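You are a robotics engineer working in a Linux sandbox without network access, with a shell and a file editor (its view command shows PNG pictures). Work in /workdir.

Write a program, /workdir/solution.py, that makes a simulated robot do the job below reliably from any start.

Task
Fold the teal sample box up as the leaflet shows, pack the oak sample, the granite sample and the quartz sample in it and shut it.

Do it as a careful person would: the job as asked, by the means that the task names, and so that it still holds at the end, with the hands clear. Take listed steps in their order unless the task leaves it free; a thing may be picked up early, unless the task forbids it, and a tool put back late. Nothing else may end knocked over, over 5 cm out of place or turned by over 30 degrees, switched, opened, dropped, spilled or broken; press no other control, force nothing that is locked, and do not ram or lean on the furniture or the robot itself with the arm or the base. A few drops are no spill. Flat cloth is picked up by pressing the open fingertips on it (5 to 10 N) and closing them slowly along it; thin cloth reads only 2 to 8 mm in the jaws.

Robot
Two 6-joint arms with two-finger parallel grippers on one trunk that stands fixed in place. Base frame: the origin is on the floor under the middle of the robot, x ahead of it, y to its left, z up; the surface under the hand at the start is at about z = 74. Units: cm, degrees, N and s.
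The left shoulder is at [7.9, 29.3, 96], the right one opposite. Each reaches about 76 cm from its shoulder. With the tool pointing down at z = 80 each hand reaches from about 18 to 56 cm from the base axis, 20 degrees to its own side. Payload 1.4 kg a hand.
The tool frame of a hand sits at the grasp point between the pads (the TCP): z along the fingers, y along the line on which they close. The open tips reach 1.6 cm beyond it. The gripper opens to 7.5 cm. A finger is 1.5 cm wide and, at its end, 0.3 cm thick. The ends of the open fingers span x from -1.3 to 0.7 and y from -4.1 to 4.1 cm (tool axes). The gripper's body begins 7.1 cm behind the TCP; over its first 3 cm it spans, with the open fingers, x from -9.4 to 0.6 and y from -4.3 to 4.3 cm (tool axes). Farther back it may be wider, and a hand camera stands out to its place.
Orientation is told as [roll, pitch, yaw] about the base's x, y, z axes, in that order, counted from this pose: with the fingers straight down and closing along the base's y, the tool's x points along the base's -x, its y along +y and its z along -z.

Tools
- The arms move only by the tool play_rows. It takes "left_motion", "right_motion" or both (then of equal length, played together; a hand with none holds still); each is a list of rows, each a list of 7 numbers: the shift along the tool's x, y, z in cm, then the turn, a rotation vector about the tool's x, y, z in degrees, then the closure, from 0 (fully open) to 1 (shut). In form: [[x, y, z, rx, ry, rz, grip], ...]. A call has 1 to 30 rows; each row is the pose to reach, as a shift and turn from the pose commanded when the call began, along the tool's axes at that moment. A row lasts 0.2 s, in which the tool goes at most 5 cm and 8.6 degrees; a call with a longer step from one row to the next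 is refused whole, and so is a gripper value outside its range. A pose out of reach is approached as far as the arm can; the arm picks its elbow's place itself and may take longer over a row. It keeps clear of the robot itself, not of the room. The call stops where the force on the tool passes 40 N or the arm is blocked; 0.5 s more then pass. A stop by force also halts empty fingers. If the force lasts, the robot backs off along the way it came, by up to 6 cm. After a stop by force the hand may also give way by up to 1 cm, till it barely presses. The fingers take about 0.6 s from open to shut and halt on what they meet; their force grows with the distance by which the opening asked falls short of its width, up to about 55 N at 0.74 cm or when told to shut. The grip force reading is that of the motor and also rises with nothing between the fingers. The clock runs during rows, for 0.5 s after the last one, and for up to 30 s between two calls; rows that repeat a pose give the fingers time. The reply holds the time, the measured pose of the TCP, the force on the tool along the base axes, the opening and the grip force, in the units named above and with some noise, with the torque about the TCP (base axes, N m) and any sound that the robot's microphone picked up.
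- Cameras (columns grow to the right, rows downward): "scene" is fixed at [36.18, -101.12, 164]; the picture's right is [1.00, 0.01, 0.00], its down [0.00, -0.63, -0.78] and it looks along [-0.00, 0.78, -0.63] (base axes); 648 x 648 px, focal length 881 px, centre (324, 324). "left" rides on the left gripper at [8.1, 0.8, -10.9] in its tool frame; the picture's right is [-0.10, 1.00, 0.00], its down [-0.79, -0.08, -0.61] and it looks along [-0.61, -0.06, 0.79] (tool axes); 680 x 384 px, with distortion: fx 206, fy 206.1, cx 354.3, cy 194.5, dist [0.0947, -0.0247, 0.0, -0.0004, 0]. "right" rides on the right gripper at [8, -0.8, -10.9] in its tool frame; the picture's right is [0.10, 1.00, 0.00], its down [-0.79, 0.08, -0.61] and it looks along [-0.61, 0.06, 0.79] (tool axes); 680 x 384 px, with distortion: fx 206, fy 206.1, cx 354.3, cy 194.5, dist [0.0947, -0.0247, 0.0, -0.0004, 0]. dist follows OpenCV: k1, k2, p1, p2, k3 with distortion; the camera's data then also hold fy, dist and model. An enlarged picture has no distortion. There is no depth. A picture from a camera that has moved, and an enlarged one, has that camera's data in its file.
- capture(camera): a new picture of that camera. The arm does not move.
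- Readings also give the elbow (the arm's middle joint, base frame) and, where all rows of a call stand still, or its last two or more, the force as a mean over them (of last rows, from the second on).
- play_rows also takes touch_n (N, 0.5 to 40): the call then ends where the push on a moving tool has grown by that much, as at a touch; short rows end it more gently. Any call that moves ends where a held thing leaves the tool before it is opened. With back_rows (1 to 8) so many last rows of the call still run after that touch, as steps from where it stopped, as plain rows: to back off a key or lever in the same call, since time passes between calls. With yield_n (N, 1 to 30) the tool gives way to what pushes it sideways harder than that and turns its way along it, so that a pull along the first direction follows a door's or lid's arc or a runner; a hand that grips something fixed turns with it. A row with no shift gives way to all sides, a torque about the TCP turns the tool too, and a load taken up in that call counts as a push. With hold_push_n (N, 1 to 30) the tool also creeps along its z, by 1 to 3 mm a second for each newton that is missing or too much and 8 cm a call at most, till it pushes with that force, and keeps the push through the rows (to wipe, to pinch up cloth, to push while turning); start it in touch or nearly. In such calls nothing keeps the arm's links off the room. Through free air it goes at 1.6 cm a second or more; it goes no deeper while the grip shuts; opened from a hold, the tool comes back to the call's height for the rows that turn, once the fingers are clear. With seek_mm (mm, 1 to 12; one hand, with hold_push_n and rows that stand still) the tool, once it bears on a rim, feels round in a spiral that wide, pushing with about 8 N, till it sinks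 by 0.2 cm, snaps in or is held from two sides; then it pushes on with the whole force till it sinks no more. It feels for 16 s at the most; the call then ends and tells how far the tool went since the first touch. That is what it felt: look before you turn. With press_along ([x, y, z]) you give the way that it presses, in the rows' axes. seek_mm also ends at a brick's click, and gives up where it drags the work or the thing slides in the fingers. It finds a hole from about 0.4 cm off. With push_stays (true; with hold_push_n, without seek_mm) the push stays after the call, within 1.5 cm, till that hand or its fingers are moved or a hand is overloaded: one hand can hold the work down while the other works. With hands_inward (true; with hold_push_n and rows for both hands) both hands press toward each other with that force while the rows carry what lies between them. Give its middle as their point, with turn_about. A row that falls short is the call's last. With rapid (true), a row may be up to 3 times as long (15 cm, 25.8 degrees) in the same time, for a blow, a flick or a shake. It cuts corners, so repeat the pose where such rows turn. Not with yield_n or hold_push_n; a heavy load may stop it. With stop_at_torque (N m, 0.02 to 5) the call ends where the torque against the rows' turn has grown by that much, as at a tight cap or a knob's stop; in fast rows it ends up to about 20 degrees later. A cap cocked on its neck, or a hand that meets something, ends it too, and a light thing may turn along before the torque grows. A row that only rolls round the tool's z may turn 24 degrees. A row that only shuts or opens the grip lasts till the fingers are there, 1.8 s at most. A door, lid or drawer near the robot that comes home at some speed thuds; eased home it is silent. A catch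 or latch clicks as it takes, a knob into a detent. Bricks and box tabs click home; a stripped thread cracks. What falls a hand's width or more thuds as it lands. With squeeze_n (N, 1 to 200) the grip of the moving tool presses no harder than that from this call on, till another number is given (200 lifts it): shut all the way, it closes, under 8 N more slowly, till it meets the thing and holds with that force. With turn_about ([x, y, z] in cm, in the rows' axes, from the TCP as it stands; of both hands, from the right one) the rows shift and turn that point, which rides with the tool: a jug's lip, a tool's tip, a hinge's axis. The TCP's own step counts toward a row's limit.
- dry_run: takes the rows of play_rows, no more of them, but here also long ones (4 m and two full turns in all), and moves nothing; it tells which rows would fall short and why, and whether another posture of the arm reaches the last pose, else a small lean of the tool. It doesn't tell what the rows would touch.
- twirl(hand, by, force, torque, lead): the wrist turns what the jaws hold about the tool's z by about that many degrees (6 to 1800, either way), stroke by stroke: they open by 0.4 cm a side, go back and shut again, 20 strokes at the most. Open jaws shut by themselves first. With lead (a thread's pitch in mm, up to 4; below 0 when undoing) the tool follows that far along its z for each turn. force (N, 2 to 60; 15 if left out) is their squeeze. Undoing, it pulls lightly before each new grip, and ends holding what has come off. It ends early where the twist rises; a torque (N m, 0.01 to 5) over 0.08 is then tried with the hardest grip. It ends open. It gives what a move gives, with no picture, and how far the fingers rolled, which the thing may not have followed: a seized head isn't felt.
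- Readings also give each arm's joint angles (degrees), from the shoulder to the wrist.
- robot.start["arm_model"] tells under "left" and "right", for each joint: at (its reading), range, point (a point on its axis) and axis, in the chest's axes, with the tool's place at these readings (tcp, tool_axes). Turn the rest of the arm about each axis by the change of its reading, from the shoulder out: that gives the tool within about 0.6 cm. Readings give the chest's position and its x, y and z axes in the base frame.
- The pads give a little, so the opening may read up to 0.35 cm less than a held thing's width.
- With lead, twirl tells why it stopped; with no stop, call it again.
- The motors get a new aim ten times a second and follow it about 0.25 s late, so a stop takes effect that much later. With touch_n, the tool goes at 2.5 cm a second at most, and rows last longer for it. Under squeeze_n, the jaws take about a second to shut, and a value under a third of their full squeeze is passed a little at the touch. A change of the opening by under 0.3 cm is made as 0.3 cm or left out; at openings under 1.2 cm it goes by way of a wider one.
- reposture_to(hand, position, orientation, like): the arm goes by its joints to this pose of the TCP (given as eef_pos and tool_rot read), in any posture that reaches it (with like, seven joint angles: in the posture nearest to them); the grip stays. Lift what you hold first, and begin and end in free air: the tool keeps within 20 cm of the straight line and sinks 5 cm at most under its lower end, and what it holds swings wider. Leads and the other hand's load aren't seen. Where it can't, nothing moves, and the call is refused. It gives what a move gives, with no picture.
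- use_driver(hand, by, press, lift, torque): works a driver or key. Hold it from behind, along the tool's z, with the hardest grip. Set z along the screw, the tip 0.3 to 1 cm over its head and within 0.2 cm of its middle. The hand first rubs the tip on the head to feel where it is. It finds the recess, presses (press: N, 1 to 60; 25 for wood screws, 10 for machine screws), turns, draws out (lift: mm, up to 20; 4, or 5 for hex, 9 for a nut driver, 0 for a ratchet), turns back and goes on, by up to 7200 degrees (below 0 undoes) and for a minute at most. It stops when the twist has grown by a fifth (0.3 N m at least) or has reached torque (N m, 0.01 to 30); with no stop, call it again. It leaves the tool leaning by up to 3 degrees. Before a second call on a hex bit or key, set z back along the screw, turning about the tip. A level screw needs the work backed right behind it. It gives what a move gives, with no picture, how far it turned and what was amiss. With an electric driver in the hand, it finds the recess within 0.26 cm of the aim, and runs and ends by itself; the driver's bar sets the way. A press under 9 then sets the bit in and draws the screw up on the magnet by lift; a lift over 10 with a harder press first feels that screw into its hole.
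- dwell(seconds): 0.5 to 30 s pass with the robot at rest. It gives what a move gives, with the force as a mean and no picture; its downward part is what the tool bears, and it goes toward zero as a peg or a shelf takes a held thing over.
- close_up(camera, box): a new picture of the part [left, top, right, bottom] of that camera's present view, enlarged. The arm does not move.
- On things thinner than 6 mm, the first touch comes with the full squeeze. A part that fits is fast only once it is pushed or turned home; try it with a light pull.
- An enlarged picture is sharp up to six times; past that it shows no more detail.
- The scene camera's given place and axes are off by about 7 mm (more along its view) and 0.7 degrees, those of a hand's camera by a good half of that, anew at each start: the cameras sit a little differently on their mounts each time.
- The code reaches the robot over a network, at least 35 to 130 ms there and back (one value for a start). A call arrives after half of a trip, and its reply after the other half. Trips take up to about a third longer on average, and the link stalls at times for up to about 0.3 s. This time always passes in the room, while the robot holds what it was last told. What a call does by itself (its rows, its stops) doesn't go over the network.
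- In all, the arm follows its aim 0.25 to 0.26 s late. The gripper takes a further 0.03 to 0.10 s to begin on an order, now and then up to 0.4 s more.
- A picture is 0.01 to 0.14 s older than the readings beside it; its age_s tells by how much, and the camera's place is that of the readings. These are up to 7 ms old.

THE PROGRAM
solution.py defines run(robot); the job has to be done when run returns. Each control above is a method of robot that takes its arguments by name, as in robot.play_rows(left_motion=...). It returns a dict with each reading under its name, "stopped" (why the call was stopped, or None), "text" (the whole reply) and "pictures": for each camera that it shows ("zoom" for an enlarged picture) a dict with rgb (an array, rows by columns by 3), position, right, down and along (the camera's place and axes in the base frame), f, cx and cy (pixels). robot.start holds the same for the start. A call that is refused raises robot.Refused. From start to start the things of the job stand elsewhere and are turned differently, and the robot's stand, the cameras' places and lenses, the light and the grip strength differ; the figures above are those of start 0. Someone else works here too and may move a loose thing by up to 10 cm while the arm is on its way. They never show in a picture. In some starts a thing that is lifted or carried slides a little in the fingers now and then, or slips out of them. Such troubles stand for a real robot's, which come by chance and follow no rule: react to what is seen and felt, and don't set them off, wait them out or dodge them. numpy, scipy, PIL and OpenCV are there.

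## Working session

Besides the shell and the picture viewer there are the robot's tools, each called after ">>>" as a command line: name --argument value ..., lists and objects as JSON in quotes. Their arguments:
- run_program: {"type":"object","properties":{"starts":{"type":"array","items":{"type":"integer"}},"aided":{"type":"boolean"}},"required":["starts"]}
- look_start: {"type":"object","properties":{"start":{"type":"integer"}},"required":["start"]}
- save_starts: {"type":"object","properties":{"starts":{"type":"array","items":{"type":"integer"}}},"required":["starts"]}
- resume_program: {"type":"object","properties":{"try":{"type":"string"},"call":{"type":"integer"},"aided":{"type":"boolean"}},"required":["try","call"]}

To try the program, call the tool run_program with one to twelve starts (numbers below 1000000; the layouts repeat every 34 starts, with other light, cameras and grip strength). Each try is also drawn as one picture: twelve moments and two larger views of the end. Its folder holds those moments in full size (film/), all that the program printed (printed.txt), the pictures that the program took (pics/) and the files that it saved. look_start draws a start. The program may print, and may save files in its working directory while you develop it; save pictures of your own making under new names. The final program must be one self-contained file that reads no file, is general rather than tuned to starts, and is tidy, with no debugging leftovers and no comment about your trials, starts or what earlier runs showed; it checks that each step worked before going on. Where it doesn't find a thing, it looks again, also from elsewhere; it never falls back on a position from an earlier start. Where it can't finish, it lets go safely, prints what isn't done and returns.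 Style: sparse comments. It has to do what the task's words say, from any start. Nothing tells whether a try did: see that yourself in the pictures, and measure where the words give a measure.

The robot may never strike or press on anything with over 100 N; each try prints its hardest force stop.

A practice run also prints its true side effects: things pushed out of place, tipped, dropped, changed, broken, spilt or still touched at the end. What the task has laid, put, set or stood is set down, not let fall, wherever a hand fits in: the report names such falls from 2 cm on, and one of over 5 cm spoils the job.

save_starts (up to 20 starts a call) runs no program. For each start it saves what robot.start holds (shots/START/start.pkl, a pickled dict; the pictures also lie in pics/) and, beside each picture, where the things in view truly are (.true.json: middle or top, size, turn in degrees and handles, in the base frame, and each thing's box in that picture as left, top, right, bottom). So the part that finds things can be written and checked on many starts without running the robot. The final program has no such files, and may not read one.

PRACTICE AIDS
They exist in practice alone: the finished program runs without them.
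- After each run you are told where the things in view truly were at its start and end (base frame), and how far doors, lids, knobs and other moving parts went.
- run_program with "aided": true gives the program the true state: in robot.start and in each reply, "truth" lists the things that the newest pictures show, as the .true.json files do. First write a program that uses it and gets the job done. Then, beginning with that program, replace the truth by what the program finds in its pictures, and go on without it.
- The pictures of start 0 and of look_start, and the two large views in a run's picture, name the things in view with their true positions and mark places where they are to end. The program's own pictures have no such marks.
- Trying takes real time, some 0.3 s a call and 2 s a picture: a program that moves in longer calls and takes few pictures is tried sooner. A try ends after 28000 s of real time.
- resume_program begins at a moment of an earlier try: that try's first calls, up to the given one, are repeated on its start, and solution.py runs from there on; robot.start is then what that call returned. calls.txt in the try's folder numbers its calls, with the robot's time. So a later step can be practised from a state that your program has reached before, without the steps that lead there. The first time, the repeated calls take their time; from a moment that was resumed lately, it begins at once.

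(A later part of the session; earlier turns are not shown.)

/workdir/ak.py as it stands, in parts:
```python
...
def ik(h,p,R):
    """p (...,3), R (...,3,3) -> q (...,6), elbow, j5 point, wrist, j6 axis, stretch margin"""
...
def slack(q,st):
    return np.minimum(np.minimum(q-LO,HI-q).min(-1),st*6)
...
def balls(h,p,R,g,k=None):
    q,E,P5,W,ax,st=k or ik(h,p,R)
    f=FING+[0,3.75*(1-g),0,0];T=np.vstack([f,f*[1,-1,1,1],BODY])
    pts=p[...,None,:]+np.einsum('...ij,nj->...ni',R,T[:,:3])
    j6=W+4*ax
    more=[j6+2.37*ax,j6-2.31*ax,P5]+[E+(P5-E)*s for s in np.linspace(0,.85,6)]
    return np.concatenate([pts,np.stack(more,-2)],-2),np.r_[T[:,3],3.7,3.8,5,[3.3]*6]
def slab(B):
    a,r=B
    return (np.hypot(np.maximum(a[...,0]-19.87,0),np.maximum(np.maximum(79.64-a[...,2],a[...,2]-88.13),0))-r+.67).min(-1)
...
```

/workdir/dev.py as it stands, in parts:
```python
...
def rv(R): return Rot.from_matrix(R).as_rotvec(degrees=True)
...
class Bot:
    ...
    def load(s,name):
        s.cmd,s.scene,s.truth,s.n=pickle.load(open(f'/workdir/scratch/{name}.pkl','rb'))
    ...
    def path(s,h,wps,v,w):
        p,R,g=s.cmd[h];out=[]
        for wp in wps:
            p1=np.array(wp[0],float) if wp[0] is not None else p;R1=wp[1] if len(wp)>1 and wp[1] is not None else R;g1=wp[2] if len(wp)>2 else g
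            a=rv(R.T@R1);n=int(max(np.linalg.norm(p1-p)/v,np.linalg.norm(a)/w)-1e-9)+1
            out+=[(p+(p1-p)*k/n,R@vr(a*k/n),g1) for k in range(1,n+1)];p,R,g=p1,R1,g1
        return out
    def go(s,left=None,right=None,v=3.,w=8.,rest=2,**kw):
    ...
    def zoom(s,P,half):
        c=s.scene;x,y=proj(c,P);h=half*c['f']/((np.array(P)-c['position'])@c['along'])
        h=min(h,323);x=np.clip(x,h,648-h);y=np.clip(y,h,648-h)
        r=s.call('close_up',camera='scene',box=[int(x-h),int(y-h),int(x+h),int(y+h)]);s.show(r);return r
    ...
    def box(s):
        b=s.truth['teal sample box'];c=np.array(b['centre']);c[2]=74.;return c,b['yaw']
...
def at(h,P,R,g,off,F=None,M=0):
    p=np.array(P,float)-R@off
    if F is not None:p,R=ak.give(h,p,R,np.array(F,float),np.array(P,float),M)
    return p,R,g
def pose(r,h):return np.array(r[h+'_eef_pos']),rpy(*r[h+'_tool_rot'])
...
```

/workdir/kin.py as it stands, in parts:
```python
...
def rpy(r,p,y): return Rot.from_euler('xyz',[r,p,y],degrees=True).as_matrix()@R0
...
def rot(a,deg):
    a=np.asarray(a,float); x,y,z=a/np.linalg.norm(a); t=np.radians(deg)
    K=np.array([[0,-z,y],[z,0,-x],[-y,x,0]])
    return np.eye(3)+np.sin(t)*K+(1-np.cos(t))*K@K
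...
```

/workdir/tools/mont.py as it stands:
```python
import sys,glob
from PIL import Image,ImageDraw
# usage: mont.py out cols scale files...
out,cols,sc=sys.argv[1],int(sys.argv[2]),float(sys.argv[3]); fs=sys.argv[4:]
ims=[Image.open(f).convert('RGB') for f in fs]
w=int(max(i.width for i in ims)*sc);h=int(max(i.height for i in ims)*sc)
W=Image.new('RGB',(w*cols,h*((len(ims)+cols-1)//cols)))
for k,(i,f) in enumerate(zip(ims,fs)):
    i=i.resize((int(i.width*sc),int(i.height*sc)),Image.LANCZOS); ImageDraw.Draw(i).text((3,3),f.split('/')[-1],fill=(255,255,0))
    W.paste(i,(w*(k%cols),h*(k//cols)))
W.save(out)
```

```bash
cd /workdir; cat dev.py; cat solution.py; cat mock.py
```

```text
import numpy as np, json, pickle, os
from scipy.spatial.transform import Rotation as Rot
from kin import *
np.set_printoptions(precision=2,suppress=True,linewidth=200)
def rv(R): return Rot.from_matrix(R).as_rotvec(degrees=True)
def vr(w): return Rot.from_rotvec(w,degrees=True).as_matrix()
def proj(c,P):
    d=np.asarray(P,float)-c['position']; z=d@c['along']; x=d@c['right']/z; y=d@c['down']/z
    if 'dist' in c and c['dist'] is not None:
        k1,k2,p1,p2,k3=c['dist']; r2=x*x+y*y; g=1+k1*r2+k2*r2*r2+k3*r2**3
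        x,y=x*g+2*p1*x*y+p2*(r2+2*x*x),y*g+p1*(r2+2*y*y)+2*p2*x*y
    return np.stack([c['cx']+c['f']*x,c['cy']+c.get('fy',c['f'])*y],-1)
class Bot:
    def __init__(s,robot):
        s.r=robot;s.last=robot.start;s.n=0;s.quiet=False
        s.cmd={h:[np.array(robot.start[h+'_eef_pos']),rpy(*robot.start[h+'_tool_rot']),0.] for h in('left','right')}
        s.scene=robot.start.get('pictures',{}).get('scene');s.truth={}
        s.upd(robot.start)
        m=pickle.load(open('/workdir/shots/0/start.pkl','rb'))['arm_model'];s.kin={h:Kin(m[h]) for h in m}
    def upd(s,r):
        for t in r.get('truth',[]) or []: s.truth[t['name'].replace('teal sample box ','')]=t
    def save(s,name):
        pickle.dump((s.cmd,s.scene,s.truth,s.n),open(f'/workdir/scratch/{name}.pkl','wb'));print('CHECKPOINT',name,'call',s.n)
    def load(s,name):
        s.cmd,s.scene,s.truth,s.n=pickle.load(open(f'/workdir/scratch/{name}.pkl','rb'))
    def call(s,f,**kw):
        s.n+=1;r=getattr(s.r,f)(**kw);s.upd(r)
        if f not in('close_up','capture'):
            x=[l for l in r['text'].split('\n') if l.strip() and not l.startswith(('clock','left_','right_','chest','left joints','right joints','truth'))]
            if x: print('  !!',s.n,x)
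            if 'short by' in r['text'] and f=='play_rows': raise SystemExit('SHORT')
        return r
    def path(s,h,wps,v,w):
        p,R,g=s.cmd[h];out=[]
        for wp in wps:
            p1=np.array(wp[0],float) if wp[0] is not None else p;R1=wp[1] if len(wp)>1 and wp[1] is not None else R;g1=wp[2] if len(wp)>2 else g
            a=rv(R.T@R1);n=int(max(np.linalg.norm(p1-p)/v,np.linalg.norm(a)/w)-1e-9)+1
            out+=[(p+(p1-p)*k/n,R@vr(a*k/n),g1) for k in range(1,n+1)];p,R,g=p1,R1,g1
        return out
    def go(s,left=None,right=None,v=3.,w=8.,rest=2,**kw):
        P={h:s.path(h,x,v,w) for h,x in(('left',left),('right',right)) if x}
        for h in P:
            q=np.array(s.last[h+'_joint angles'])[J]
            for p,R,g in P[h]:
                q,e=s.kin[h].ik(p,R,q)
                if e>.1: raise SystemExit(f'UNREACHABLE {h} {p} {to_rpy(R)} {q} {e} at call {s.n}')
        n=max(map(len,P.values()))+rest
        for h in P:P[h]+=[P[h][-1]]*(n-len(P[h]))
        for i in range(0,n,30):
            m={}
            for h in P:
                p,R,g=s.cmd[h]
                m[h+'_motion']=[[float(x) for x in(*(R.T@(q-p)),*rv(R.T@Q),gg)] for q,Q,gg in P[h][i:i+30]]
            r=s.last=s.call('play_rows',**m,**kw)
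            for h in P:s.cmd[h]=list(P[h][i:i+30][-1])
            if r['stopped']:
                for h in P:s.cmd[h][:2]=np.array(r[h+'_eef_pos']),rpy(*r[h+'_tool_rot'])
                break
        for h in P:
            with open('log.pkl','ab') as f: pickle.dump((h,s.cmd[h],{k:v for k,v in r.items() if k.startswith(h)}),f)
        for h in P:
            if not s.quiet: print(s.n,h[0],s.cmd[h][0],to_rpy(s.cmd[h][1]).round(0),'err',np.array(r[h+'_eef_pos'])-s.cmd[h][0],rv(rpy(*r[h+'_tool_rot'])@s.cmd[h][1].T).round(1),'F',r.get(h+'_mean force',r[h+'_wrist_force']),'w',r[h+'_gripper_width'],r['stopped'] or '')
        return r
    def zoom(s,P,half):
        c=s.scene;x,y=proj(c,P);h=half*c['f']/((np.array(P)-c['position'])@c['along'])
        h=min(h,323);x=np.clip(x,h,648-h);y=np.clip(y,h,648-h)
        r=s.call('close_up',camera='scene',box=[int(x-h),int(y-h),int(x+h),int(y+h)]);s.show(r);return r
    def cap(s,c):
        r=s.call('capture',camera=c);s.show(r);return r
    def show(s,r):
        T={t['name'].replace('teal sample box ',''):t for t in r.get('truth',[]) or []}
        b=T.get('teal sample box')
        print('   pic',s.n,(b['centre'],b['yaw'],b['tilt']) if b else '',{k:t['now'] for k,t in T.items() if abs(t.get('now',0))>.5})
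    def box(s):
        b=s.truth['teal sample box'];c=np.array(b['centre']);c[2]=74.;return c,b['yaw']
import ak
Zv=np.array([0,0,1.])
def at(h,P,R,g,off,F=None,M=0):
    p=np.array(P,float)-R@off
    if F is not None:p,R=ak.give(h,p,R,np.array(F,float),np.array(P,float),M)
    return p,R,g
def pose(r,h):return np.array(r[h+'_eef_pos']),rpy(*r[h+'_tool_rot'])
def radial(h,P,t):
    d=np.array(P)-ak.base(h);return rpy(0,-t,np.degrees(np.arctan2(d[1],d[0])))
TIP=np.array([.65,0,1.6])
def drag(b,c1,y1,pl=(0,12),pr=(0,-12),tl=15,tr=25):
    c,yaw=b.box();c1=np.array([*c1,74.])
    def M(h,s,hh,F=None):
        P=c+(c1-c)*s+rot(Zv,yaw+(y1-yaw)*s)@[*(pl if h=='left' else pr),hh]
        return at(h,P,radial(h,P,tl if h=='left' else tr),1,TIP,F)
    both=lambda f,**k:b.go(**{h:f(h) for h in('left','right')},**k)
    both(lambda h:[M(h,0,8),M(h,0,1.5)])
    both(lambda h:[M(h,0,.3,[0,0,-5])],v=.7)
    both(lambda h:[M(h,s,.3,[0,0,-5]) for s in np.linspace(0,1,14)])
    both(lambda h:[M(h,1,5)],v=1)
def pinchroll(b,h,H,nu,L,phi,flip,N=12,Fz=18,ths=(10,20,30,45,60),a=1.3):
    n=rot(Zv,nu)@[1,0,0];e=np.cross(n,Zv);s=-1 if flip else 1
    Rr=lambda r:rot(e,r)@rpy(0,-phi,nu-90+180*flip)
    Z=lambda:b.zoom(H+Zv*2,10)
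    cx=.65 if phi>0 else -.6
    A=H-n*a+Zv*.3;inner=lambda w:np.array([cx,-s*(w/2+.1),1.6])
    q=b.quiet;b.quiet=True
    b.go(**{h:[at(h,A+Zv*7,Rr(-2),0,inner(7.5)),at(h,A+Zv*1.2,Rr(-2),0,inner(7.5))]})
    r=0
    for i in range(6):
        x=b.go(**{h:[at(h,A+n*1.5,Rr(r),0,inner(7.5)+[0,s*1.5,0],[0,0,-Fz])]},v=.7)
        d=np.array(x[h+'_ft_torque'])@e/x[h+'_mean force'][2]*100;print('cop %.1f r %.1f F'%(d,r),x[h+'_mean force'])
        if abs(d+2.2)<.8:break
        r+=np.clip((d+2.2)*.6,-3,3)
    b.quiet=q
    p,R,_=b.cmd[h]
    x=b.go(**{h:[(p,R,1)]},rest=8,squeeze_n=N);print(x[h+'_grasp_force']);Z()
    w=x[h+'_gripper_width'];p,R=pose(x,h);A=p+R@inner(w);a=w-L
    if type(b.r).__name__=='Mock':a=1.3
    def P(t):
        t=np.radians(t);X,Y=a+L*np.cos(t),L*np.sin(t)
        return at(h,A,rot(e,np.degrees(np.arctan2(Y,X)))@R,1,inner(np.hypot(X,Y)),[0,0,-Fz])
    for t in ths:
        x=b.go(**{h:[P(t-5),P(t)]},w=4,rest=0);print(x[h+'_grasp_force']);Z()
import sys,os;sys.path.insert(0,'/workdir')
from dev import *
def run(robot):
    b=Bot(robot);b.load('h1')
    c,yaw=b.box();Rb=rot(Zv,yaw)
    pinchroll(b,'left',c+Rb@[2,28.35,0],yaw+90,4.05,5,0,a=2.2)
    b.save('h2')
import sys,runpy,json
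from dev import *
import dev
class Mock:
    def __init__(s,n):
        s.start=pickle.load(open(f'/workdir/shots/{n}/start.pkl','rb'))
        s.start['truth']=[t for c in('scene','left','right') for t in json.load(open(f'/workdir/shots/{n}/pics/000_{c}.true.json'))['things']]
        s.r=dict(s.start);s.k={h:Kin(s.start['arm_model'][h]) for h in('left','right')}
    def put(s,h,p1,R1):
        q=np.array(s.r[h+'_joint angles'])[J];q,e=s.k[h].ik(p1,R1,q)
        s.r[h+'_eef_pos']=list(p1);s.r[h+'_tool_rot']=list(to_rpy(R1));s.r[h+'_joint angles']=list(np.insert(q,2,0))
    def play_rows(s,**kw):
        for h in s.k:
            m=kw.get(h+'_motion')
            if m:
                p=np.array(s.r[h+'_eef_pos']);R=rpy(*s.r[h+'_tool_rot'])
                for row in m: s.put(h,p+R@row[:3],R@vr(row[3:6]))
        r=dict(s.r);r.pop('truth');r.update({h+'_mean force':[0,0,10.] for h in s.k});return r
    def __getattr__(s,n): return lambda **k: {k:v for k,v in s.r.items() if k!='truth'}
_l=Bot.load
def load(s,n):
    _l(s,n)
    for h in s.cmd: s.r.put(h,*s.cmd[h][:2])
    s.last=dict(s.r.r)
Bot.load=load;Bot.save=lambda s,n:0
import io,contextlib
buf=io.StringIO()
try:
    with contextlib.redirect_stdout(buf): runpy.run_path('solution.py')['run'](Mock(int(sys.argv[1])))
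    print('mock ok')
except SystemExit as e: print(e)
```

```bash
cd /workdir; cat ak.py; cat kin.py | head -60
```

```text
"""analytic vectorised IK + clearance model"""
import numpy as np
from kin import rpy,rot,to_rpy
L1,L2,L3,OFF,BEND=26.4,25.22,7.35,2.0,13.76
WR=np.array([-4.4,0,-16.63])
LO=np.array([-148,-88,2,-88,2,-118.]);HI=np.array([173,118,175,88,178,118.])
Z=np.array([0,0,1.])
def base(h):return np.array([6,30 if h=='left' else -30,96.])
def ik(h,p,R):
    """p (...,3), R (...,3,3) -> q (...,6), elbow, j5 point, wrist, j6 axis, stretch margin"""
    W=p+R@WR;d=W-base(h);a=np.arctan2(d[...,1],d[...,0])
    er=np.stack([np.cos(a),np.sin(a),0*a],-1);et=np.stack([-np.sin(a),np.cos(a),0*a],-1)
    z=R[...,2];t=np.arctan2((z*er).sum(-1),z[...,2])%(2*np.pi)
    e5=er*np.sin(t)[...,None]+Z*np.cos(t)[...,None];ax=np.cross(e5,et)
    P5=W-L3*e5;r=((P5-base(h))*er).sum(-1)-OFF;hh=P5[...,2]-96;D=np.hypot(r,hh)
    c=np.clip((D*D-L1*L1-L2*L2)/(2*L1*L2),-1,1);b=np.arccos(c)
    j2=np.arctan2(r,hh)-np.arctan2(L2*np.sin(b),L1+L2*c)
    E=base(h)+er*(OFF+L1*np.sin(j2))[...,None]+Z*(L1*np.cos(j2))[...,None]
    j6=np.arccos(np.clip((z*et).sum(-1),-1,1))
    j7=np.arctan2((R[...,1]*ax).sum(-1),-(R[...,0]*ax).sum(-1))
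    s=-1 if h=='left' else 1
    q=np.degrees(np.stack([s*a,j2,b,t-j2-b,s*(j6-np.pi/2),s*j7],-1))+[0,0,BEND,-BEND,90,0]
    return q,E,P5,W,ax,L1+L2-D
def slack(q,st):
    return np.minimum(np.minimum(q-LO,HI-q).min(-1),st*6)
def _L(a,b,n,r):return np.c_[np.linspace(a,b,n),np.full(n,r)]
FING=np.vstack([_L([0,.2,1.2],[-.3,1,-5],4,.56),_L([-8.5,1,-5.5],[-4.4,1,-3.5],2,.56)])
BODY=np.vstack([_L([-1.2,3.26,-8.6],[-7.6,3.26,-8.6],3,.7),_L([-1.2,-3.26,-8.6],[-7.6,-3.26,-8.6],3,.7),_L([-4.4,0,-10],[-4.4,0,-17],3,.8),_L([10.4,0,-8.6],[1,0,-12.5],4,.75)])
def balls(h,p,R,g,k=None):
    q,E,P5,W,ax,st=k or ik(h,p,R)
    f=FING+[0,3.75*(1-g),0,0];T=np.vstack([f,f*[1,-1,1,1],BODY])
    pts=p[...,None,:]+np.einsum('...ij,nj->...ni',R,T[:,:3])
    j6=W+4*ax
    more=[j6+2.37*ax,j6-2.31*ax,P5]+[E+(P5-E)*s for s in np.linspace(0,.85,6)]
    return np.concatenate([pts,np.stack(more,-2)],-2),np.r_[T[:,3],3.7,3.8,5,[3.3]*6]
def slab(B):
    a,r=B
    return (np.hypot(np.maximum(a[...,0]-19.87,0),np.maximum(np.maximum(79.64-a[...,2],a[...,2]-88.13),0))-r+.67).min(-1)
def apart(A,B):
    return (np.linalg.norm(A[0][...,:,None,:]-B[0][...,None,:,:],axis=-1)-A[1][:,None]-B[1]).min((-1,-2))
STIFF=np.radians([8000,8000,8000,1000,1000,1000.])
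def joints(h,p,R):
    q,E,P5,W,ax,st=ik(h,p,R);er=(W-base(h))*[1,1,0];er/=np.linalg.norm(er);et=np.cross(Z,er)
    return [base(h),base(h)+OFF*er,E,P5,W,W],[Z,et,et,et,ax,R[:,2]]
def give(h,p,R,F,at,M=0):
    for P,a,k in list(zip(*joints(h,p,R),STIFF))[::-1]:
        Q=rot(a,(np.cross(at-P,F)+M)@a/k);p=P+Q@(p-P);R=Q@R
    return p,R
if __name__=='__main__':
    import pickle;from kin import *
    m=pickle.load(open('/workdir/shots/0/start.pkl','rb'))['arm_model'];rng=np.random.default_rng(0)
    for h in m:
        K=Kin(m[h])
        for i in range(4):
            q=K.at+rng.uniform(-1,1,6)*[30,20,30,40,50,70];t,R,P,A=K.fk(q);k=ik(h,t,R)
            print((k[0]-q).round(1),(k[3]+4*k[4]-P[4]).round(1),(k[4]-A[4]).round(2))
import numpy as np
from scipy.spatial.transform import Rotation as Rot
R0=np.diag([-1.,1.,-1.])
def rpy(r,p,y): return Rot.from_euler('xyz',[r,p,y],degrees=True).as_matrix()@R0
def to_rpy(R): return Rot.from_matrix(R@R0.T).as_euler('xyz',degrees=True)
def rot(a,deg):
    a=np.asarray(a,float); x,y,z=a/np.linalg.norm(a); t=np.radians(deg)
    K=np.array([[0,-z,y],[z,0,-x],[-y,x,0]])
    return np.eye(3)+np.sin(t)*K+(1-np.cos(t))*K@K
J=[0,1,3,4,5,6]
class Kin:
    def __init__(s,m,chest=(0,0,96.)):
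        s.at=np.array(m['at'])[J];s.rng=np.array(m['range'])[J];s.pt=np.array(m['point'])[J]+chest
        s.ax=np.array(m['axis'])[J];s.tcp=np.array(m['tcp'])+chest
        s.R=Rot.from_matrix(np.array(m['tool_axes']).T).as_matrix()
    def fk(s,q):
        R=np.eye(3);t=np.zeros(3);P=[];A=[]
        for i in range(6):
            p=R@s.pt[i]+t;a=R@s.ax[i];P.append(p);A.append(a)
            Q=rot(a,q[i]-s.at[i]);R=Q@R;t=Q@(t-p)+p
        return R@s.tcp+t,R@s.R,np.array(P),np.array(A)
    def ik(s,p,R,q,it=40):
        q=np.array(q,float)
        for _ in range(it):
            t,Q,P,A=s.fk(q)
            e=np.r_[p-t,15*Rot.from_matrix(R@Q.T).as_rotvec()]
            if np.linalg.norm(e)<.01:break
            Jm=np.r_[np.cross(A,t-P).T,15*A.T]
            dq=np.degrees(np.linalg.solve(Jm.T@Jm+.3*np.eye(6),Jm.T@e))
            dq*=min(1,25/np.abs(dq).max())
            q=np.clip(q+dq,s.rng[:,0],s.rng[:,1])
        return q,np.linalg.norm(e)
```

View /workdir/start0/pics/000_scene.png

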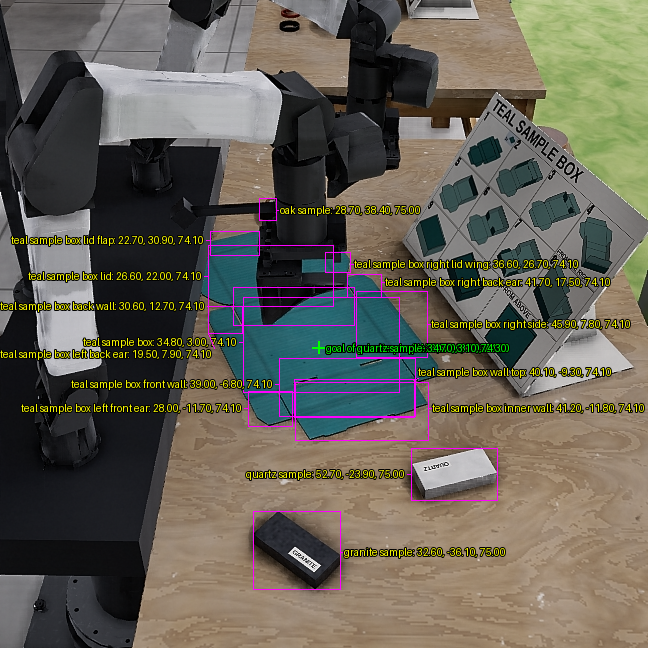

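```bash
cd /workdir; ls scratch | head -80; cat shots/0/pics/000_scene.true.json | python -c "
import json,sys
d=json.load(sys.stdin)
for t in d['things']: print(t)
"; ls runs/026_start18 runs/026_start18/pics
```

```text
a.png
blank.png
chk.py
e0.pkl
e1.pkl
e2.pkl
e3.pkl
e4.pkl
f0.pkl
f1.pkl
f2.pkl
f3.pkl
f4.pkl
f5.pkl
feas.py
feas2.py
fitcol.py
g3.pkl
g5.pkl
g7.pkl
h0.pkl
h1.pkl
h2.pkl
k.py
leaf.png
m0.png
m1.png
m2.png
m3.png
p.py
probes.pkl
rect.png
top.py
{'name': 'teal sample box', 'centre': [34.8, 3.0, 74.1], 'size': [19.3, 16.3, 0.3], 'yaw': 23.0, 'tilt': 0, 'foot_top_z': [74.0, 74.3], 'box': [243, 297, 399, 392]}
{'name': 'oak sample', 'centre': [28.7, 38.4, 75.0], 'size': [10.0, 4.6, 2.0], 'yaw': 162.0, 'tilt': 0, 'foot_top_z': [74.0, 76.0], 'box': [259, 198, 276, 220]}
{'name': 'teal sample box inside', 'top': [34.7, 3.1, 74.3], 'size': [16.6, 12.6], 'yaw': 23.0}
{'name': 'granite sample', 'centre': [32.6, -36.1, 75.0], 'size': [10.0, 4.6, 2.0], 'yaw': -40.0, 'tilt': 0, 'foot_top_z': [74.0, 76.0], 'box': [253, 511, 340, 589]}
{'name': 'quartz sample', 'centre': [52.7, -23.9, 75.0], 'size': [10.0, 4.6, 2.0], 'yaw': -162.0, 'tilt': 0, 'foot_top_z': [74.0, 76.0], 'box': [411, 448, 497, 500]}
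{'name': 'teal sample box right back ear', 'centre': [41.7, 17.5, 74.1], 'handles': [[40.5, 19.2, 74.1]], 'moves': 'turns', 'axis': [0.92, 0.4, 0.0], 'pivot': [42.9, 15.0, 74.1], 'now': 0.0, 'shut_open': [90.0, 0.0], 'box': [347, 274, 381, 297]}
{'name': 'teal sample box back wall', 'centre': [30.6, 12.7, 74.1], 'moves': 'turns', 'axis': [0.92, 0.4, 0.0], 'pivot': [31.6, 10.5, 74.1], 'now': -0.0, 'shut_open': [90.0, 0.0], 'box': [233, 287, 354, 325]}
{'name': 'teal sample box right lid wing', 'centre': [36.6, 26.7, 74.1], 'handles': [[37.5, 28.3, 74.1]], 'moves': 'turns', 'axis': [0.4, -0.92, 0.0], 'pivot': [35.0, 25.7, 74.1], 'now': 0.0, 'shut_open': [90.0, 0.0], 'box': [325, 252, 350, 272]}
{'name': 'teal sample box lid', 'centre': [26.6, 22.0, 74.1], 'moves': 'turns', 'axis': [0.92, 0.4, 0.0], 'pivot': [29.6, 15.0, 74.1], 'now': 0.0, 'shut_open': [90.0, 0.0], 'box': [208, 245, 333, 306]}
{'name': 'teal sample box left front ear', 'centre': [28.0, -11.7, 74.1], 'handles': [[29.8, -13.4, 74.1]], 'moves': 'turns', 'axis': [-0.92, -0.4, 0.0], 'pivot': [26.7, -9.0, 74.1], 'now': -0.0, 'shut_open': [90.0, 0.0], 'box': [248, 391, 292, 426]}
{'name': 'teal sample box right side', 'centre': [45.9, 7.8, 74.1], 'moves': 'turns', 'axis': [0.4, -0.92, 0.0], 'pivot': [43.7, 6.8, 74.1], 'now': 0.0, 'shut_open': [90.0, 0.0], 'box': [356, 291, 427, 357]}
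{'name': 'teal sample box inner wall', 'centre': [41.2, -11.8, 74.1], 'handles': [[41.9, -13.3, 74.1]], 'moves': 'turns', 'axis': [-0.92, -0.4, 0.0], 'pivot': [40.3, -9.6, 74.1], 'now': -0.0, 'shut_open': [90.0, 0.0], 'box': [295, 382, 428, 440]}
{'name': 'teal sample box wall top', 'centre': [40.1, -9.3, 74.1], 'moves': 'turns', 'axis': [-0.92, -0.4, 0.0], 'pivot': [40.0, -9.0, 74.1], 'now': -0.0, 'shut_open': [90.0, 0.0], 'box': [294, 379, 414, 417]}
{'name': 'teal sample box front wall', 'centre': [39.0, -6.8, 74.1], 'moves': 'turns', 'axis': [-0.92, -0.4, 0.0], 'pivot': [38.1, -4.5, 74.1], 'now': -0.0, 'shut_open': [90.0, 0.0], 'box': [279, 358, 415, 416]}
{'name': 'teal sample box lid flap', 'centre': [22.7, 30.9, 74.1], 'handles': [[22.2, 32.0, 74.1]], 'moves': 'turns', 'axis': [0.92, 0.4, 0.0], 'pivot': [23.5, 29.0, 74.1], 'now': 0.0, 'shut_open': [90.0, 0.0], 'box': [210, 231, 259, 255]}
{'name': 'teal sample box left back ear', 'centre': [19.5, 7.9, 74.1], 'handles': [[19.6, 10.2, 74.1]], 'moves': 'turns', 'axis': [0.92, 0.4, 0.0], 'pivot': [20.5, 5.3, 74.1], 'now': 0.0, 'shut_open': [90.0, 0.0], 'box': [208, 306, 242, 333]}
runs/026_start18:
calls.txt
film
film.png
log.pkl
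pics
printed.txt
solution.py

runs/026_start18/pics:
016_zoom.json
016_zoom.png
026_zoom.json
026_zoom.png
028_zoom.json
028_zoom.png
030_zoom.json
030_zoom.png
032_zoom.json
032_zoom.png
035_zoom.json
035_zoom.png
037_zoom.json
037_zoom.png
```

```bash
cd /workdir
cat >> dev.py <<'E'
def padR(nu,lean,phi,flip,psi=0):
    n=rot(Zv,nu)@[1,0,0];e=np.cross(n,Zv)
    return rot(e,-lean)@rot(n,phi)@rpy(0,0,nu-90+180*flip+psi)
def lowtip(R,y):
    return np.array([.65 if R[2,0]<0 else -.6,y,1.6]) if abs(R[2,0])>.05 else np.array([0,y,1.6])
def score(h,W):
    p=np.array([w[0] for w in W]);R=np.array([w[1] for w in W]);k=ak.ik(h,p,R)
    B=[ak.balls(h,*w) for w in W];B=(np.array([x[0] for x in B]),B[0][1])
    return min(ak.slack(k[0],k[5]).min()/5,ak.slab(B).min()),B
E
cat > scratch/q.py <<'E'
import sys;sys.path.insert(0,'/workdir')
from dev import *
c=np.array([43.6,5,74]);yaw=17
for h,nu in(('left',yaw),('right',yaw+180)):
  n=rot(Zv,nu)@[1,0,0]
  for flip in(0,1):
    o=[]
    for phi in range(-40,41,10):
        R=padR(nu,8,phi,flip);off=lowtip(R,3.75*(1-2*flip))
        W=[at(h,c+n*16,R,0,off)]+[at(h,c+n*(9.65+4.95*np.cos(t))+Zv*4.95*np.sin(t),R,0,off,-n*13) for t in(0,.5,1)]
        o.append(score(h,W)[0])
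    print(h,flip,np.array(o))
  R=padR(nu,8,0,0);off=lowtip(R,3.75);a=at(h,c+n*14.6,R,0,off);b=at(h,c+n*14.6,R,0,off,-n*13);print(b[0]+b[1]@off-a[0]-a[1]@off,rv(b[1]@a[1].T))
E
python scratch/q.py; python -c "
import pickle
c,s,t,n=pickle.load(open('scratch/h1.pkl','rb'))
print(c);print({k:(v.get('centre'),v.get('yaw')) for k,v in t.items() if 'yaw' in v})"
```

```text
left 0 [  5.72   2.53  -0.78  -4.17  -7.05  -9.93 -13.22 -16.39 -19.38]
left 1 [ -1.03  -0.81  -0.86  -1.08  -1.36  -5.21  -6.81 -10.29 -13.76]
[-9.72 -1.86 -0.55] [ 0.58 19.73  2.33]
right 0 [ 5.37  4.89  4.48  4.18  4.16  4.21  4.58  1.55 -1.69]
right 1 [ 1.82  1.35  0.75  0.01 -0.78 -1.73 -2.92 -4.29 -5.83]
[8.78 4.8  3.3 ] [ 10.38 -18.09  -1.27]
{'left': [array([31.34038812, 10.75363846, 80.7137137 ]), array([[-7.69213946e-01,  6.04837554e-01,  2.06110256e-01],
       [ 5.84228215e-01,  7.96348876e-01, -1.56543478e-01],
       [-2.58819045e-01,  4.77397362e-17, -9.65925826e-01]]), 1], 'right': [array([ 30., -35.,  92.]), array([[-9.84807753e-01,  1.24429596e-18,  1.73648178e-01],
       [-4.65619783e-17,  1.00000000e+00,  3.40717586e-17],
       [-1.73648178e-01,  2.48266479e-17, -9.84807753e-01]]), 1]}
{'teal sample box': ([43.6, 5.0, 74.2], 17.0), 'oak sample': ([68.5, 42.4, 75.0], -97.0), 'inside': (None, 17.0), 'granite sample': ([42.7, -20.0, 75.0], 170.0), 'quartz sample': ([70.6, -18.6, 75.0], 112.0)}
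```

```bash
cd /workdir; tail -22 runs/026_start18/printed.txt | cut -c1-230
```

```text
cop -3.5 r -1.1 F [-1.2, 1.36, 15.0]
cop -3.6 r -1.8 F [-0.27, 1.39, 16.48]
cop -1.4 r -2.7 F [-0.01, -0.76, 14.48]
17 l [35.18 35.25 73.33] [ 1. -2. 17.] err [ 1.65 -0.4   2.25] [-1.9 -2.9  0.3] F [-0.27, -0.26, 14.97] w 5.47 
9.1
   pic 18 ([43.5, 5.5, 74.2], 17.0, 0) {}
19 l [35.35 34.88 73.47] [ 8. -2. 17.] err [ 1.57 -0.37  2.44] [-2.9 -3.3 -0.6] F [-0.3, 1.0, 20.2] w 5.44 
7.7
   pic 20 ([43.5, 5.5, 74.2], 17.0, 0) {'lid flap': 7.8}
21 l [35.91 34.03 73.62] [13. -3. 17.] err [ 1.4  -0.46  2.46] [-1.9 -2.4 -0.7] F [0.5, -0.9, 15.4] w 3.19 
0.0
   pic 22 ([43.5, 5.7, 74.2], 17.0, 0) {}
23 l [36.6  33.11 73.55] [18. -4. 17.] err [ 0.99 -0.22  2.51] [-0.9 -1.4 -1.3] F [-0.3, -2.1, 13.3] w 1.54 
0.1
   pic 24 ([43.5, 6.0, 74.2], 17.0, 0) {}
25 l [37.76 31.65 72.99] [26. -5. 18.] err [0.18 0.56 2.82] [ 2.3  0.6 -2.2] F [-0.9, -1.6, 15.4] w 0.0 
34.3
   pic 26 ([43.4, 6.3, 74.2], 17.0, 0) {}
27 l [38.78 30.25 71.84] [34. -8. 20.] err [-0.71  1.51  3.85] [ 5.2  4.  -3.8] F [-1.0, -1.3, 16.4] w 0.0 
34.0
   pic 28 ([43.4, 6.3, 74.2], 17.0, 0) {}
CHECKPOINT h2 call 28
```

```bash
cd /workdir; python tools/mont.py scratch/m0.png 3 0.6 runs/026_start18/pics/026_zoom.png runs/026_start18/pics/028_zoom.png runs/026_start18/pics/030_zoom.png
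```

```text
(no output)
```

View /workdir/scratch/m0.png

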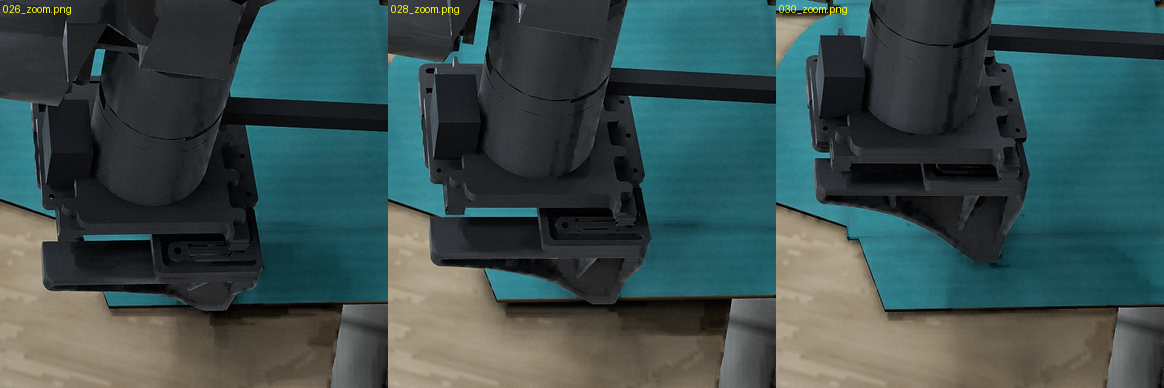

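```bash
cd /workdir; cat >> dev.py <<'E'
def pinch2(b,h,H,nu,L,flip,N=20,Fz=28,th=45,a=1.8,phi0=0,phi1=None,w=8):
    n=rot(Zv,nu)@[1,0,0];e=np.cross(n,Zv);s=-1 if flip else 1
    Z=lambda:b.zoom(H+Zv*2,10)
    R0=padR(nu,0,phi0,flip);cx=lowtip(padR(nu,0,phi1 if phi1 else phi0,flip),0)[0]
    inner=lambda w:np.array([cx,-s*(w/2+.1),1.6]);Rr=lambda r:rot(e,r)@R0
    A=H-n*a+Zv*.3;b.quiet=True
    b.go(**{h:[at(h,A+Zv*7,Rr(-2),0,inner(7.5)),at(h,A+Zv*1.2,Rr(-2),0,inner(7.5))]},squeeze_n=N)
    r=-2
    for i in range(6):
        x=b.go(**{h:[at(h,A+n*1.5,Rr(r),0,inner(7.5)+[0,s*1.5,0],[0,0,-Fz])]},v=.7)
        d=np.array(x[h+'_ft_torque'])@e/x[h+'_mean force'][2]*100;print('cop %.1f r %.1f F'%(d,r),x[h+'_mean force'])
        if abs(d+2.4)<.7:break
        r+=np.clip((d+2.4)*.6,-3,3)
    b.quiet=False
    p,R,_=b.cmd[h]
    x=b.go(**{h:[(p,R,1)]},rest=8,squeeze_n=N);print('grip',x[h+'_grasp_force'])
    wd=x[h+'_gripper_width'];p,R=pose(x,h);A=p+R@inner(wd);a=wd-L
    if type(b.r).__name__=='Mock':a=1.3
    def P(t,ph=0):
        t=np.radians(t);X,Y=a+L*np.cos(t),L*np.sin(t)
        return at(h,A,rot(e,np.degrees(np.arctan2(Y,X)))@rot(n,ph)@R,1,inner(np.hypot(X,Y)),[0,0,-Fz])
    ph=0
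    if phi1:
        ph=phi1-phi0;x=b.go(**{h:[P(0,ph*k/5) for k in range(1,6)]},w=w,rest=0);Z()
    x=b.go(**{h:[P(t,ph) for t in np.linspace(0,th,6)[1:]]},w=w,rest=0);print('grip',x[h+'_grasp_force']);Z()
    p,R=pose(x,h);b.go(**{h:[(b.cmd[h][0],b.cmd[h][1],0)]},rest=3);b.go(**{h:[(p-R[:,2]*6,R,0)]});Z()
E
cat > solution.py <<'E'
import sys,os;sys.path.insert(0,'/workdir')
from dev import *
def run(robot):
    b=Bot(robot);b.load('h1')
    c,yaw=b.box();Rb=rot(Zv,yaw)
    pinch2(b,'left',c+Rb@[2,28.35,0],yaw+90,4.05,0,N=22,Fz=30,a=2.2)
    c,yaw=b.box();Rb=rot(Zv,yaw)
    pinch2(b,'left',c+Rb@[9.21,22,0],yaw,4.1,0,N=15,Fz=24,a=2.2,phi0=-3,phi1=-30)
E
python mock.py 18
```

```text
mock ok
```

>>> resume_program --try "025_start18" --call 11 --aided true

```text
start 18: the program ran to its end; ended at 72 s after 19 calls; force stops 0; side effects: none; picture: runs/027_start18/film.png
truly, at the start (base frame, cm): teal sample box middle [46.4, 4.6, 74.1], turned -8.0 degrees; oak sample middle [68.5, 42.4, 75.0], turned -97.0 degrees; teal sample box inside top [46.4, 4.8, 74.3], turned -8.0 degrees; granite sample middle [42.6, -19.9, 75.0], turned 170.0 degrees; quartz sample middle [70.6, -18.6, 75.0], turned 112.0 degrees; teal sample box left front ear middle [32.9, -4.3, 74.1], turned to -0.0 degrees (shut 90.0, open 0.0); teal sample box left back ear middle [36.0, 16.8, 74.1], turned to 0.0 degrees (shut 90.0, open 0.0); teal sample box inner wall middle [44.0, -11.4, 74.1], turned to -0.0 degrees (shut 90.0, open 0.0); teal sample box wall top middle [44.4, -8.7, 74.1], turned to -0.0 degrees (shut 90.0, open 0.0); teal sample box left side middle [34.4, 6.4, 74.1], turned to 0.0 degrees (shut 90.0, open 0.0); teal sample box front wall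 middle [44.9, -5.9, 74.1], turned to -0.0 degrees (shut 90.0, open 0.0); teal sample box left lid wing middle [38.6, 27.0, 74.1], turned to 0.0 degrees (shut 90.0, open 0.0); teal sample box back wall middle [48.0, 15.1, 74.1], turned to -0.0 degrees (shut 90.0, open 0.0); teal sample box lid middle [49.5, 25.1, 74.1], turned to 0.0 degrees (shut 90.0, open 0.0); teal sample box right front ear middle [56.8, -7.8, 74.1], turned to -0.0 degrees (shut 90.0, open 0.0); teal sample box lid flap middle [50.9, 34.6, 74.1], turned to 0.0 degrees (shut 90.0, open 0.0)
truly, at the end (base frame, cm): teal sample box middle [43.8, 5.0, 74.2], turned 17.0 degrees; oak sample middle [68.5, 42.4, 75.0], turned -97.0 degrees; teal sample box inside top [43.8, 5.2, 74.3], turned 17.0 degrees; granite sample middle [42.7, -20.0, 75.0], turned 170.0 degrees; quartz sample middle [70.6, -18.6, 75.0], turned 112.0 degrees; teal sample box lid flap middle [35.1, 34.0, 74.8], turned to 17.3 degrees (shut 90.0, open 0.0); teal sample box lid middle [37.8, 24.9, 74.1], turned to 0.0 degrees (shut 90.0, open 0.0); teal sample box right lid wing middle [48.4, 28.4, 74.2], turned to 0.1 degrees (shut 90.0, open 0.0); teal sample box back wall middle [40.8, 15.2, 74.2], turned to -0.0 degrees (shut 90.0, open 0.0); teal sample box left lid wing middle [27.1, 22.0, 74.2], turned to 0.1 degrees (shut 90.0, open 0.0); teal sample box right back ear middle [52.4, 18.7, 74.2], turned to 0.0 degrees (shut 90.0, open 0.0); teal sample box left back ear middle [29.2, 11.7, 74.2], turned to 0.0 degrees (shut 90.0, open 0.0); teal sample box right side middle [55.4, 8.5, 74.2], turned to 0.0 degrees (shut 90.0, open 0.0); teal sample box left side middle [32.2, 1.6, 74.2], turned to 0.0 degrees (shut 90.0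, open 0.0); teal sample box left front ear middle [35.3, -8.7, 74.2], turned to 0.0 degrees (shut 90.0, open 0.0); teal sample box inner wall middle [48.5, -10.4, 74.2], turned to -0.0 degrees (shut 90.0, open 0.0)
truly, parts that move: teal sample box left front ear turns from 90 (shut) to 0 (open) degrees: -0 at the start, -0 to -0 on the way, 0 at the end; teal sample box left back ear turns from 90 (shut) to 0 (open) degrees: 0 at the start, 0 to 0 on the way, 0 at the end; teal sample box inner wall turns from 90 (shut) to 0 (open) degrees: -0 at the start, -0 to -0 on the way, -0 at the end; teal sample box wall top turns from 90 (shut) to 0 (open) degrees: -0 at the start, -0 to -0 on the way, -0 at the end; teal sample box left side turns from 90 (shut) to 0 (open) degrees: 0 at the start, 0 to 0 on the way, 0 at the end; teal sample box front wall turns from 90 (shut) to 0 (open) degrees: -0 at the start, -0 to -0 on the way, -0 at the end; teal sample box left lid wing turns from 90 (shut) to 0 (open) degrees: 0 at the start, 0 to 0.1 on the way, 0.1 at the end; teal sample box back wall turns from 90 (shut) to 0 (open) degrees: -0 at the start, -0.1 to -0 on the way, -0 at the end
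cop -3.1 r -2.0 F [-0.37, 0.72, 27.3]
cop -2.6 r -2.4 F [0.29, -0.14, 27.55]
15 l [34.56 35.8  71.5 ] [ 4.  2. 17.] err [ 2.07 -1.24  3.98] [-4.6 -3.2  0.3] F [-0.08, -0.61, 27.85] w 5.96 
grip 17.0
16 l [38.15 30.82 70.54] [21. -3. 22.] err [-0.93  2.15  6.35] [ 5.5  5.4 -4.9] F [-0.3, 1.4, 33.3] w 5.34 
grip 10.0
   pic 17 ([43.5, 5.5, 74.2], 17.0, 0) {'lid flap': 43.5}
18 l [38.15 30.82 70.54] [21. -3. 22.] err [-1.23  3.05  6.93] [ 8.6  6.8 -5.2] F [-0.23, 2.66, 32.26] w 7.34 
19 l [38.02 30.29 82.2 ] [28.  0. 17.] err [-0.21  0.66 -0.35] [ 0.8  0.9 -0.3] F [-0.4, 0.16, -0.02] w 7.5 
   pic 20 ([43.6, 5.0, 74.2], 17.0, 0) {'lid flap': 17.4}
cop -3.0 r -2.0 F [0.4, 0.32, 22.52]
23 l [45.7  27.86 70.16] [ -6.  -5. -73.] err [1.72 0.29 5.31] [ 2.  -3.1  0.2] F [-1.12, -0.18, 22.79] w 6.43 
grip 12.6
24 l [44.11 30.91 70.05] [ -6. -22. -74.] err [ 3.19 -1.71  5.34] [-5.4 -5.3  2.1] F [-2.1, -1.4, 23.8] w 6.02 
   pic 25 ([43.8, 5.1, 74.2], 17.0, 0) {'lid flap': 17.3}
26 l [34.38 29.27 70.08] [  3. -21. -76.] err [10.3  -0.94  5.81] [ -3.9 -22.2  -2.5] F [0.8, -0.8, 19.6] w 3.41 
grip 0.0
   pic 27 ([43.8, 5.1, 74.2], 17.0, 0) {'lid flap': 17.3}
  !! 28 ['stops so far: 1', 'stopped in row 4 (left hand): the arm was blocked (hand on something outside); the commanded pose is now the measured one']
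28 l [47.5  28.74 77.82] [ 34. -27. -92.] err [0. 0. 0.] [0. 0. 0.] F [1.99, -0.13, 20.47] w 7.5 stopped in row 4 (left hand): the arm was blocked (hand on something outside); the commanded pose is now the measured one
  !! 29 ['stops so far: 1']
29 l [41.89 30.74 80.62] [ 27. -28. -88.] err [-1.02  0.08 -0.79] [0.5 3.4 0.6] F [0.25, -0.36, -0.32] w 7.5 
   pic 30 ([43.8, 5.0, 74.2], 17.0, 0) {'lid flap': 17.3}
```

```bash
cd /workdir
python - <<'E'
import json,glob
for n in range(34):
    T={t['name']:t for c in('scene','left','right') for t in json.load(open(f'shots/{n}/pics/000_{c}.true.json'))['things']}
    f=lambda k:(*[round(x) for x in T[k]['centre'][:2]],round(T[k]['yaw'])) if k in T else None
    print(n,f('teal sample box'),f('oak sample'),f('granite sample'),f('quartz sample'),[ (k[:8],f(k)) for k in T if 'leaflet' in k])
E
```

```text
0 (35, 3, 23) (29, 38, 162) (33, -36, -40) (53, -24, -162) []
1 (42, -12, -3) (39, 25, -3) (37, -53, -172) (55, -40, 8) []
2 (38, 3, 4) (40, 46, 92) (37, -26, 143) (58, -21, -96) []
3 (50, -4, 133) (55, 39, 132) (46, -37, -163) (62, -31, 11) []
4 (48, -12, 34) (55, 32, 36) (33, -32, -8) (35, -47, 74) []
5 (36, 3, 34) (51, 40, -116) (29, -29, -96) (20, -27, 119) []
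6 (46, 7, 150) (53, 34, -52) (56, -32, -168) (44, -49, 25) []
7 (47, 1, -18) (56, 40, -35) (38, -32, 99) (54, -33, -89) []
8 (40, -6, 19) (42, 40, 29) (29, -36, -39) (48, -38, -124) []
9 (43, 0, -9) (58, 39, -45) (33, -28, 98) (56, -26, 171) []
10 (50, 5, 176) (66, 43, 101) (38, -42, -104) (61, -47, -101) []
11 (45, 16, -174) (33, 44, -72) (42, -29, 147) (53, -27, -108) []
12 (40, -2, 18) (52, 46, 150) (34, -27, 104) (49, -31, 142) []
13 (39, -12, 25) (41, 44, 87) (33, -35, 109) (44, -39, 43) []
14 (39, -10, 37) (44, 34, -52) (27, -38, 59) (46, -38, -18) []
15 (47, 0, -7) (48, 43, -56) (40, -28, -171) (57, -26, -97) []
16 (33, -4, 28) (41, 52, -118) (29, -38, 168) (52, -32, 145) []
17 (30, 0, 167) (33, 31, -88) (34, -55, 175) (55, -50, 96) [('sample b', (59, -2, -99))]
18 (46, 5, -8) (68, 42, -97) (43, -20, 170) (71, -19, 112) []
19 (51, 2, 162) (46, 46, 139) (33, -32, 62) (49, -35, 166) []
20 (50, -13, -34) (47, 27, 48) (50, -46, 25) (65, -45, 69) []
21 (44, -8, 24) (37, 40, -126) (35, -34, -137) (53, -39, -148) []
22 (38, -24, 30) (38, 38, -88) (27, -52, -59) (50, -56, -60) []
23 (46, -8, -2) (53, 37, 139) (42, -32, 4) (52, -44, 14) []
24 (42, 0, -156) (52, 29, -62) (28, -25, 69) (32, -49, 33) []
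25 (44, -7, 176) (33, 24, -172) (26, -47, 180) (40, -46, -164) []
26 (34, 9, -161) (32, 45, -156) (26, -29, 36) (58, -36, -156) []
27 (49, -21, 21) (50, 28, -109) (41, -44, -21) (56, -46, 145) []
28 (37, 22, 172) (38, 50, 178) (43, -34, 154) (37, -16, 177) []
29 (46, -10, -14) (48, 45, 122) (42, -41, 18) (56, -31, -170) []
30 (50, 8, 14) (38, 47, -53) (37, -26, -96) (67, -30, -113) []
31 (36, 2, -10) (37, 42, 37) (28, -36, 117) (53, -28, -123) []
32 (46, 7, 176) (35, 28, 15) (36, -41, -177) (52, -34, -48) []
33 (37, -10, -10) (48, 33, 55) (49, -34, -146) (33, -38, -34) []
```

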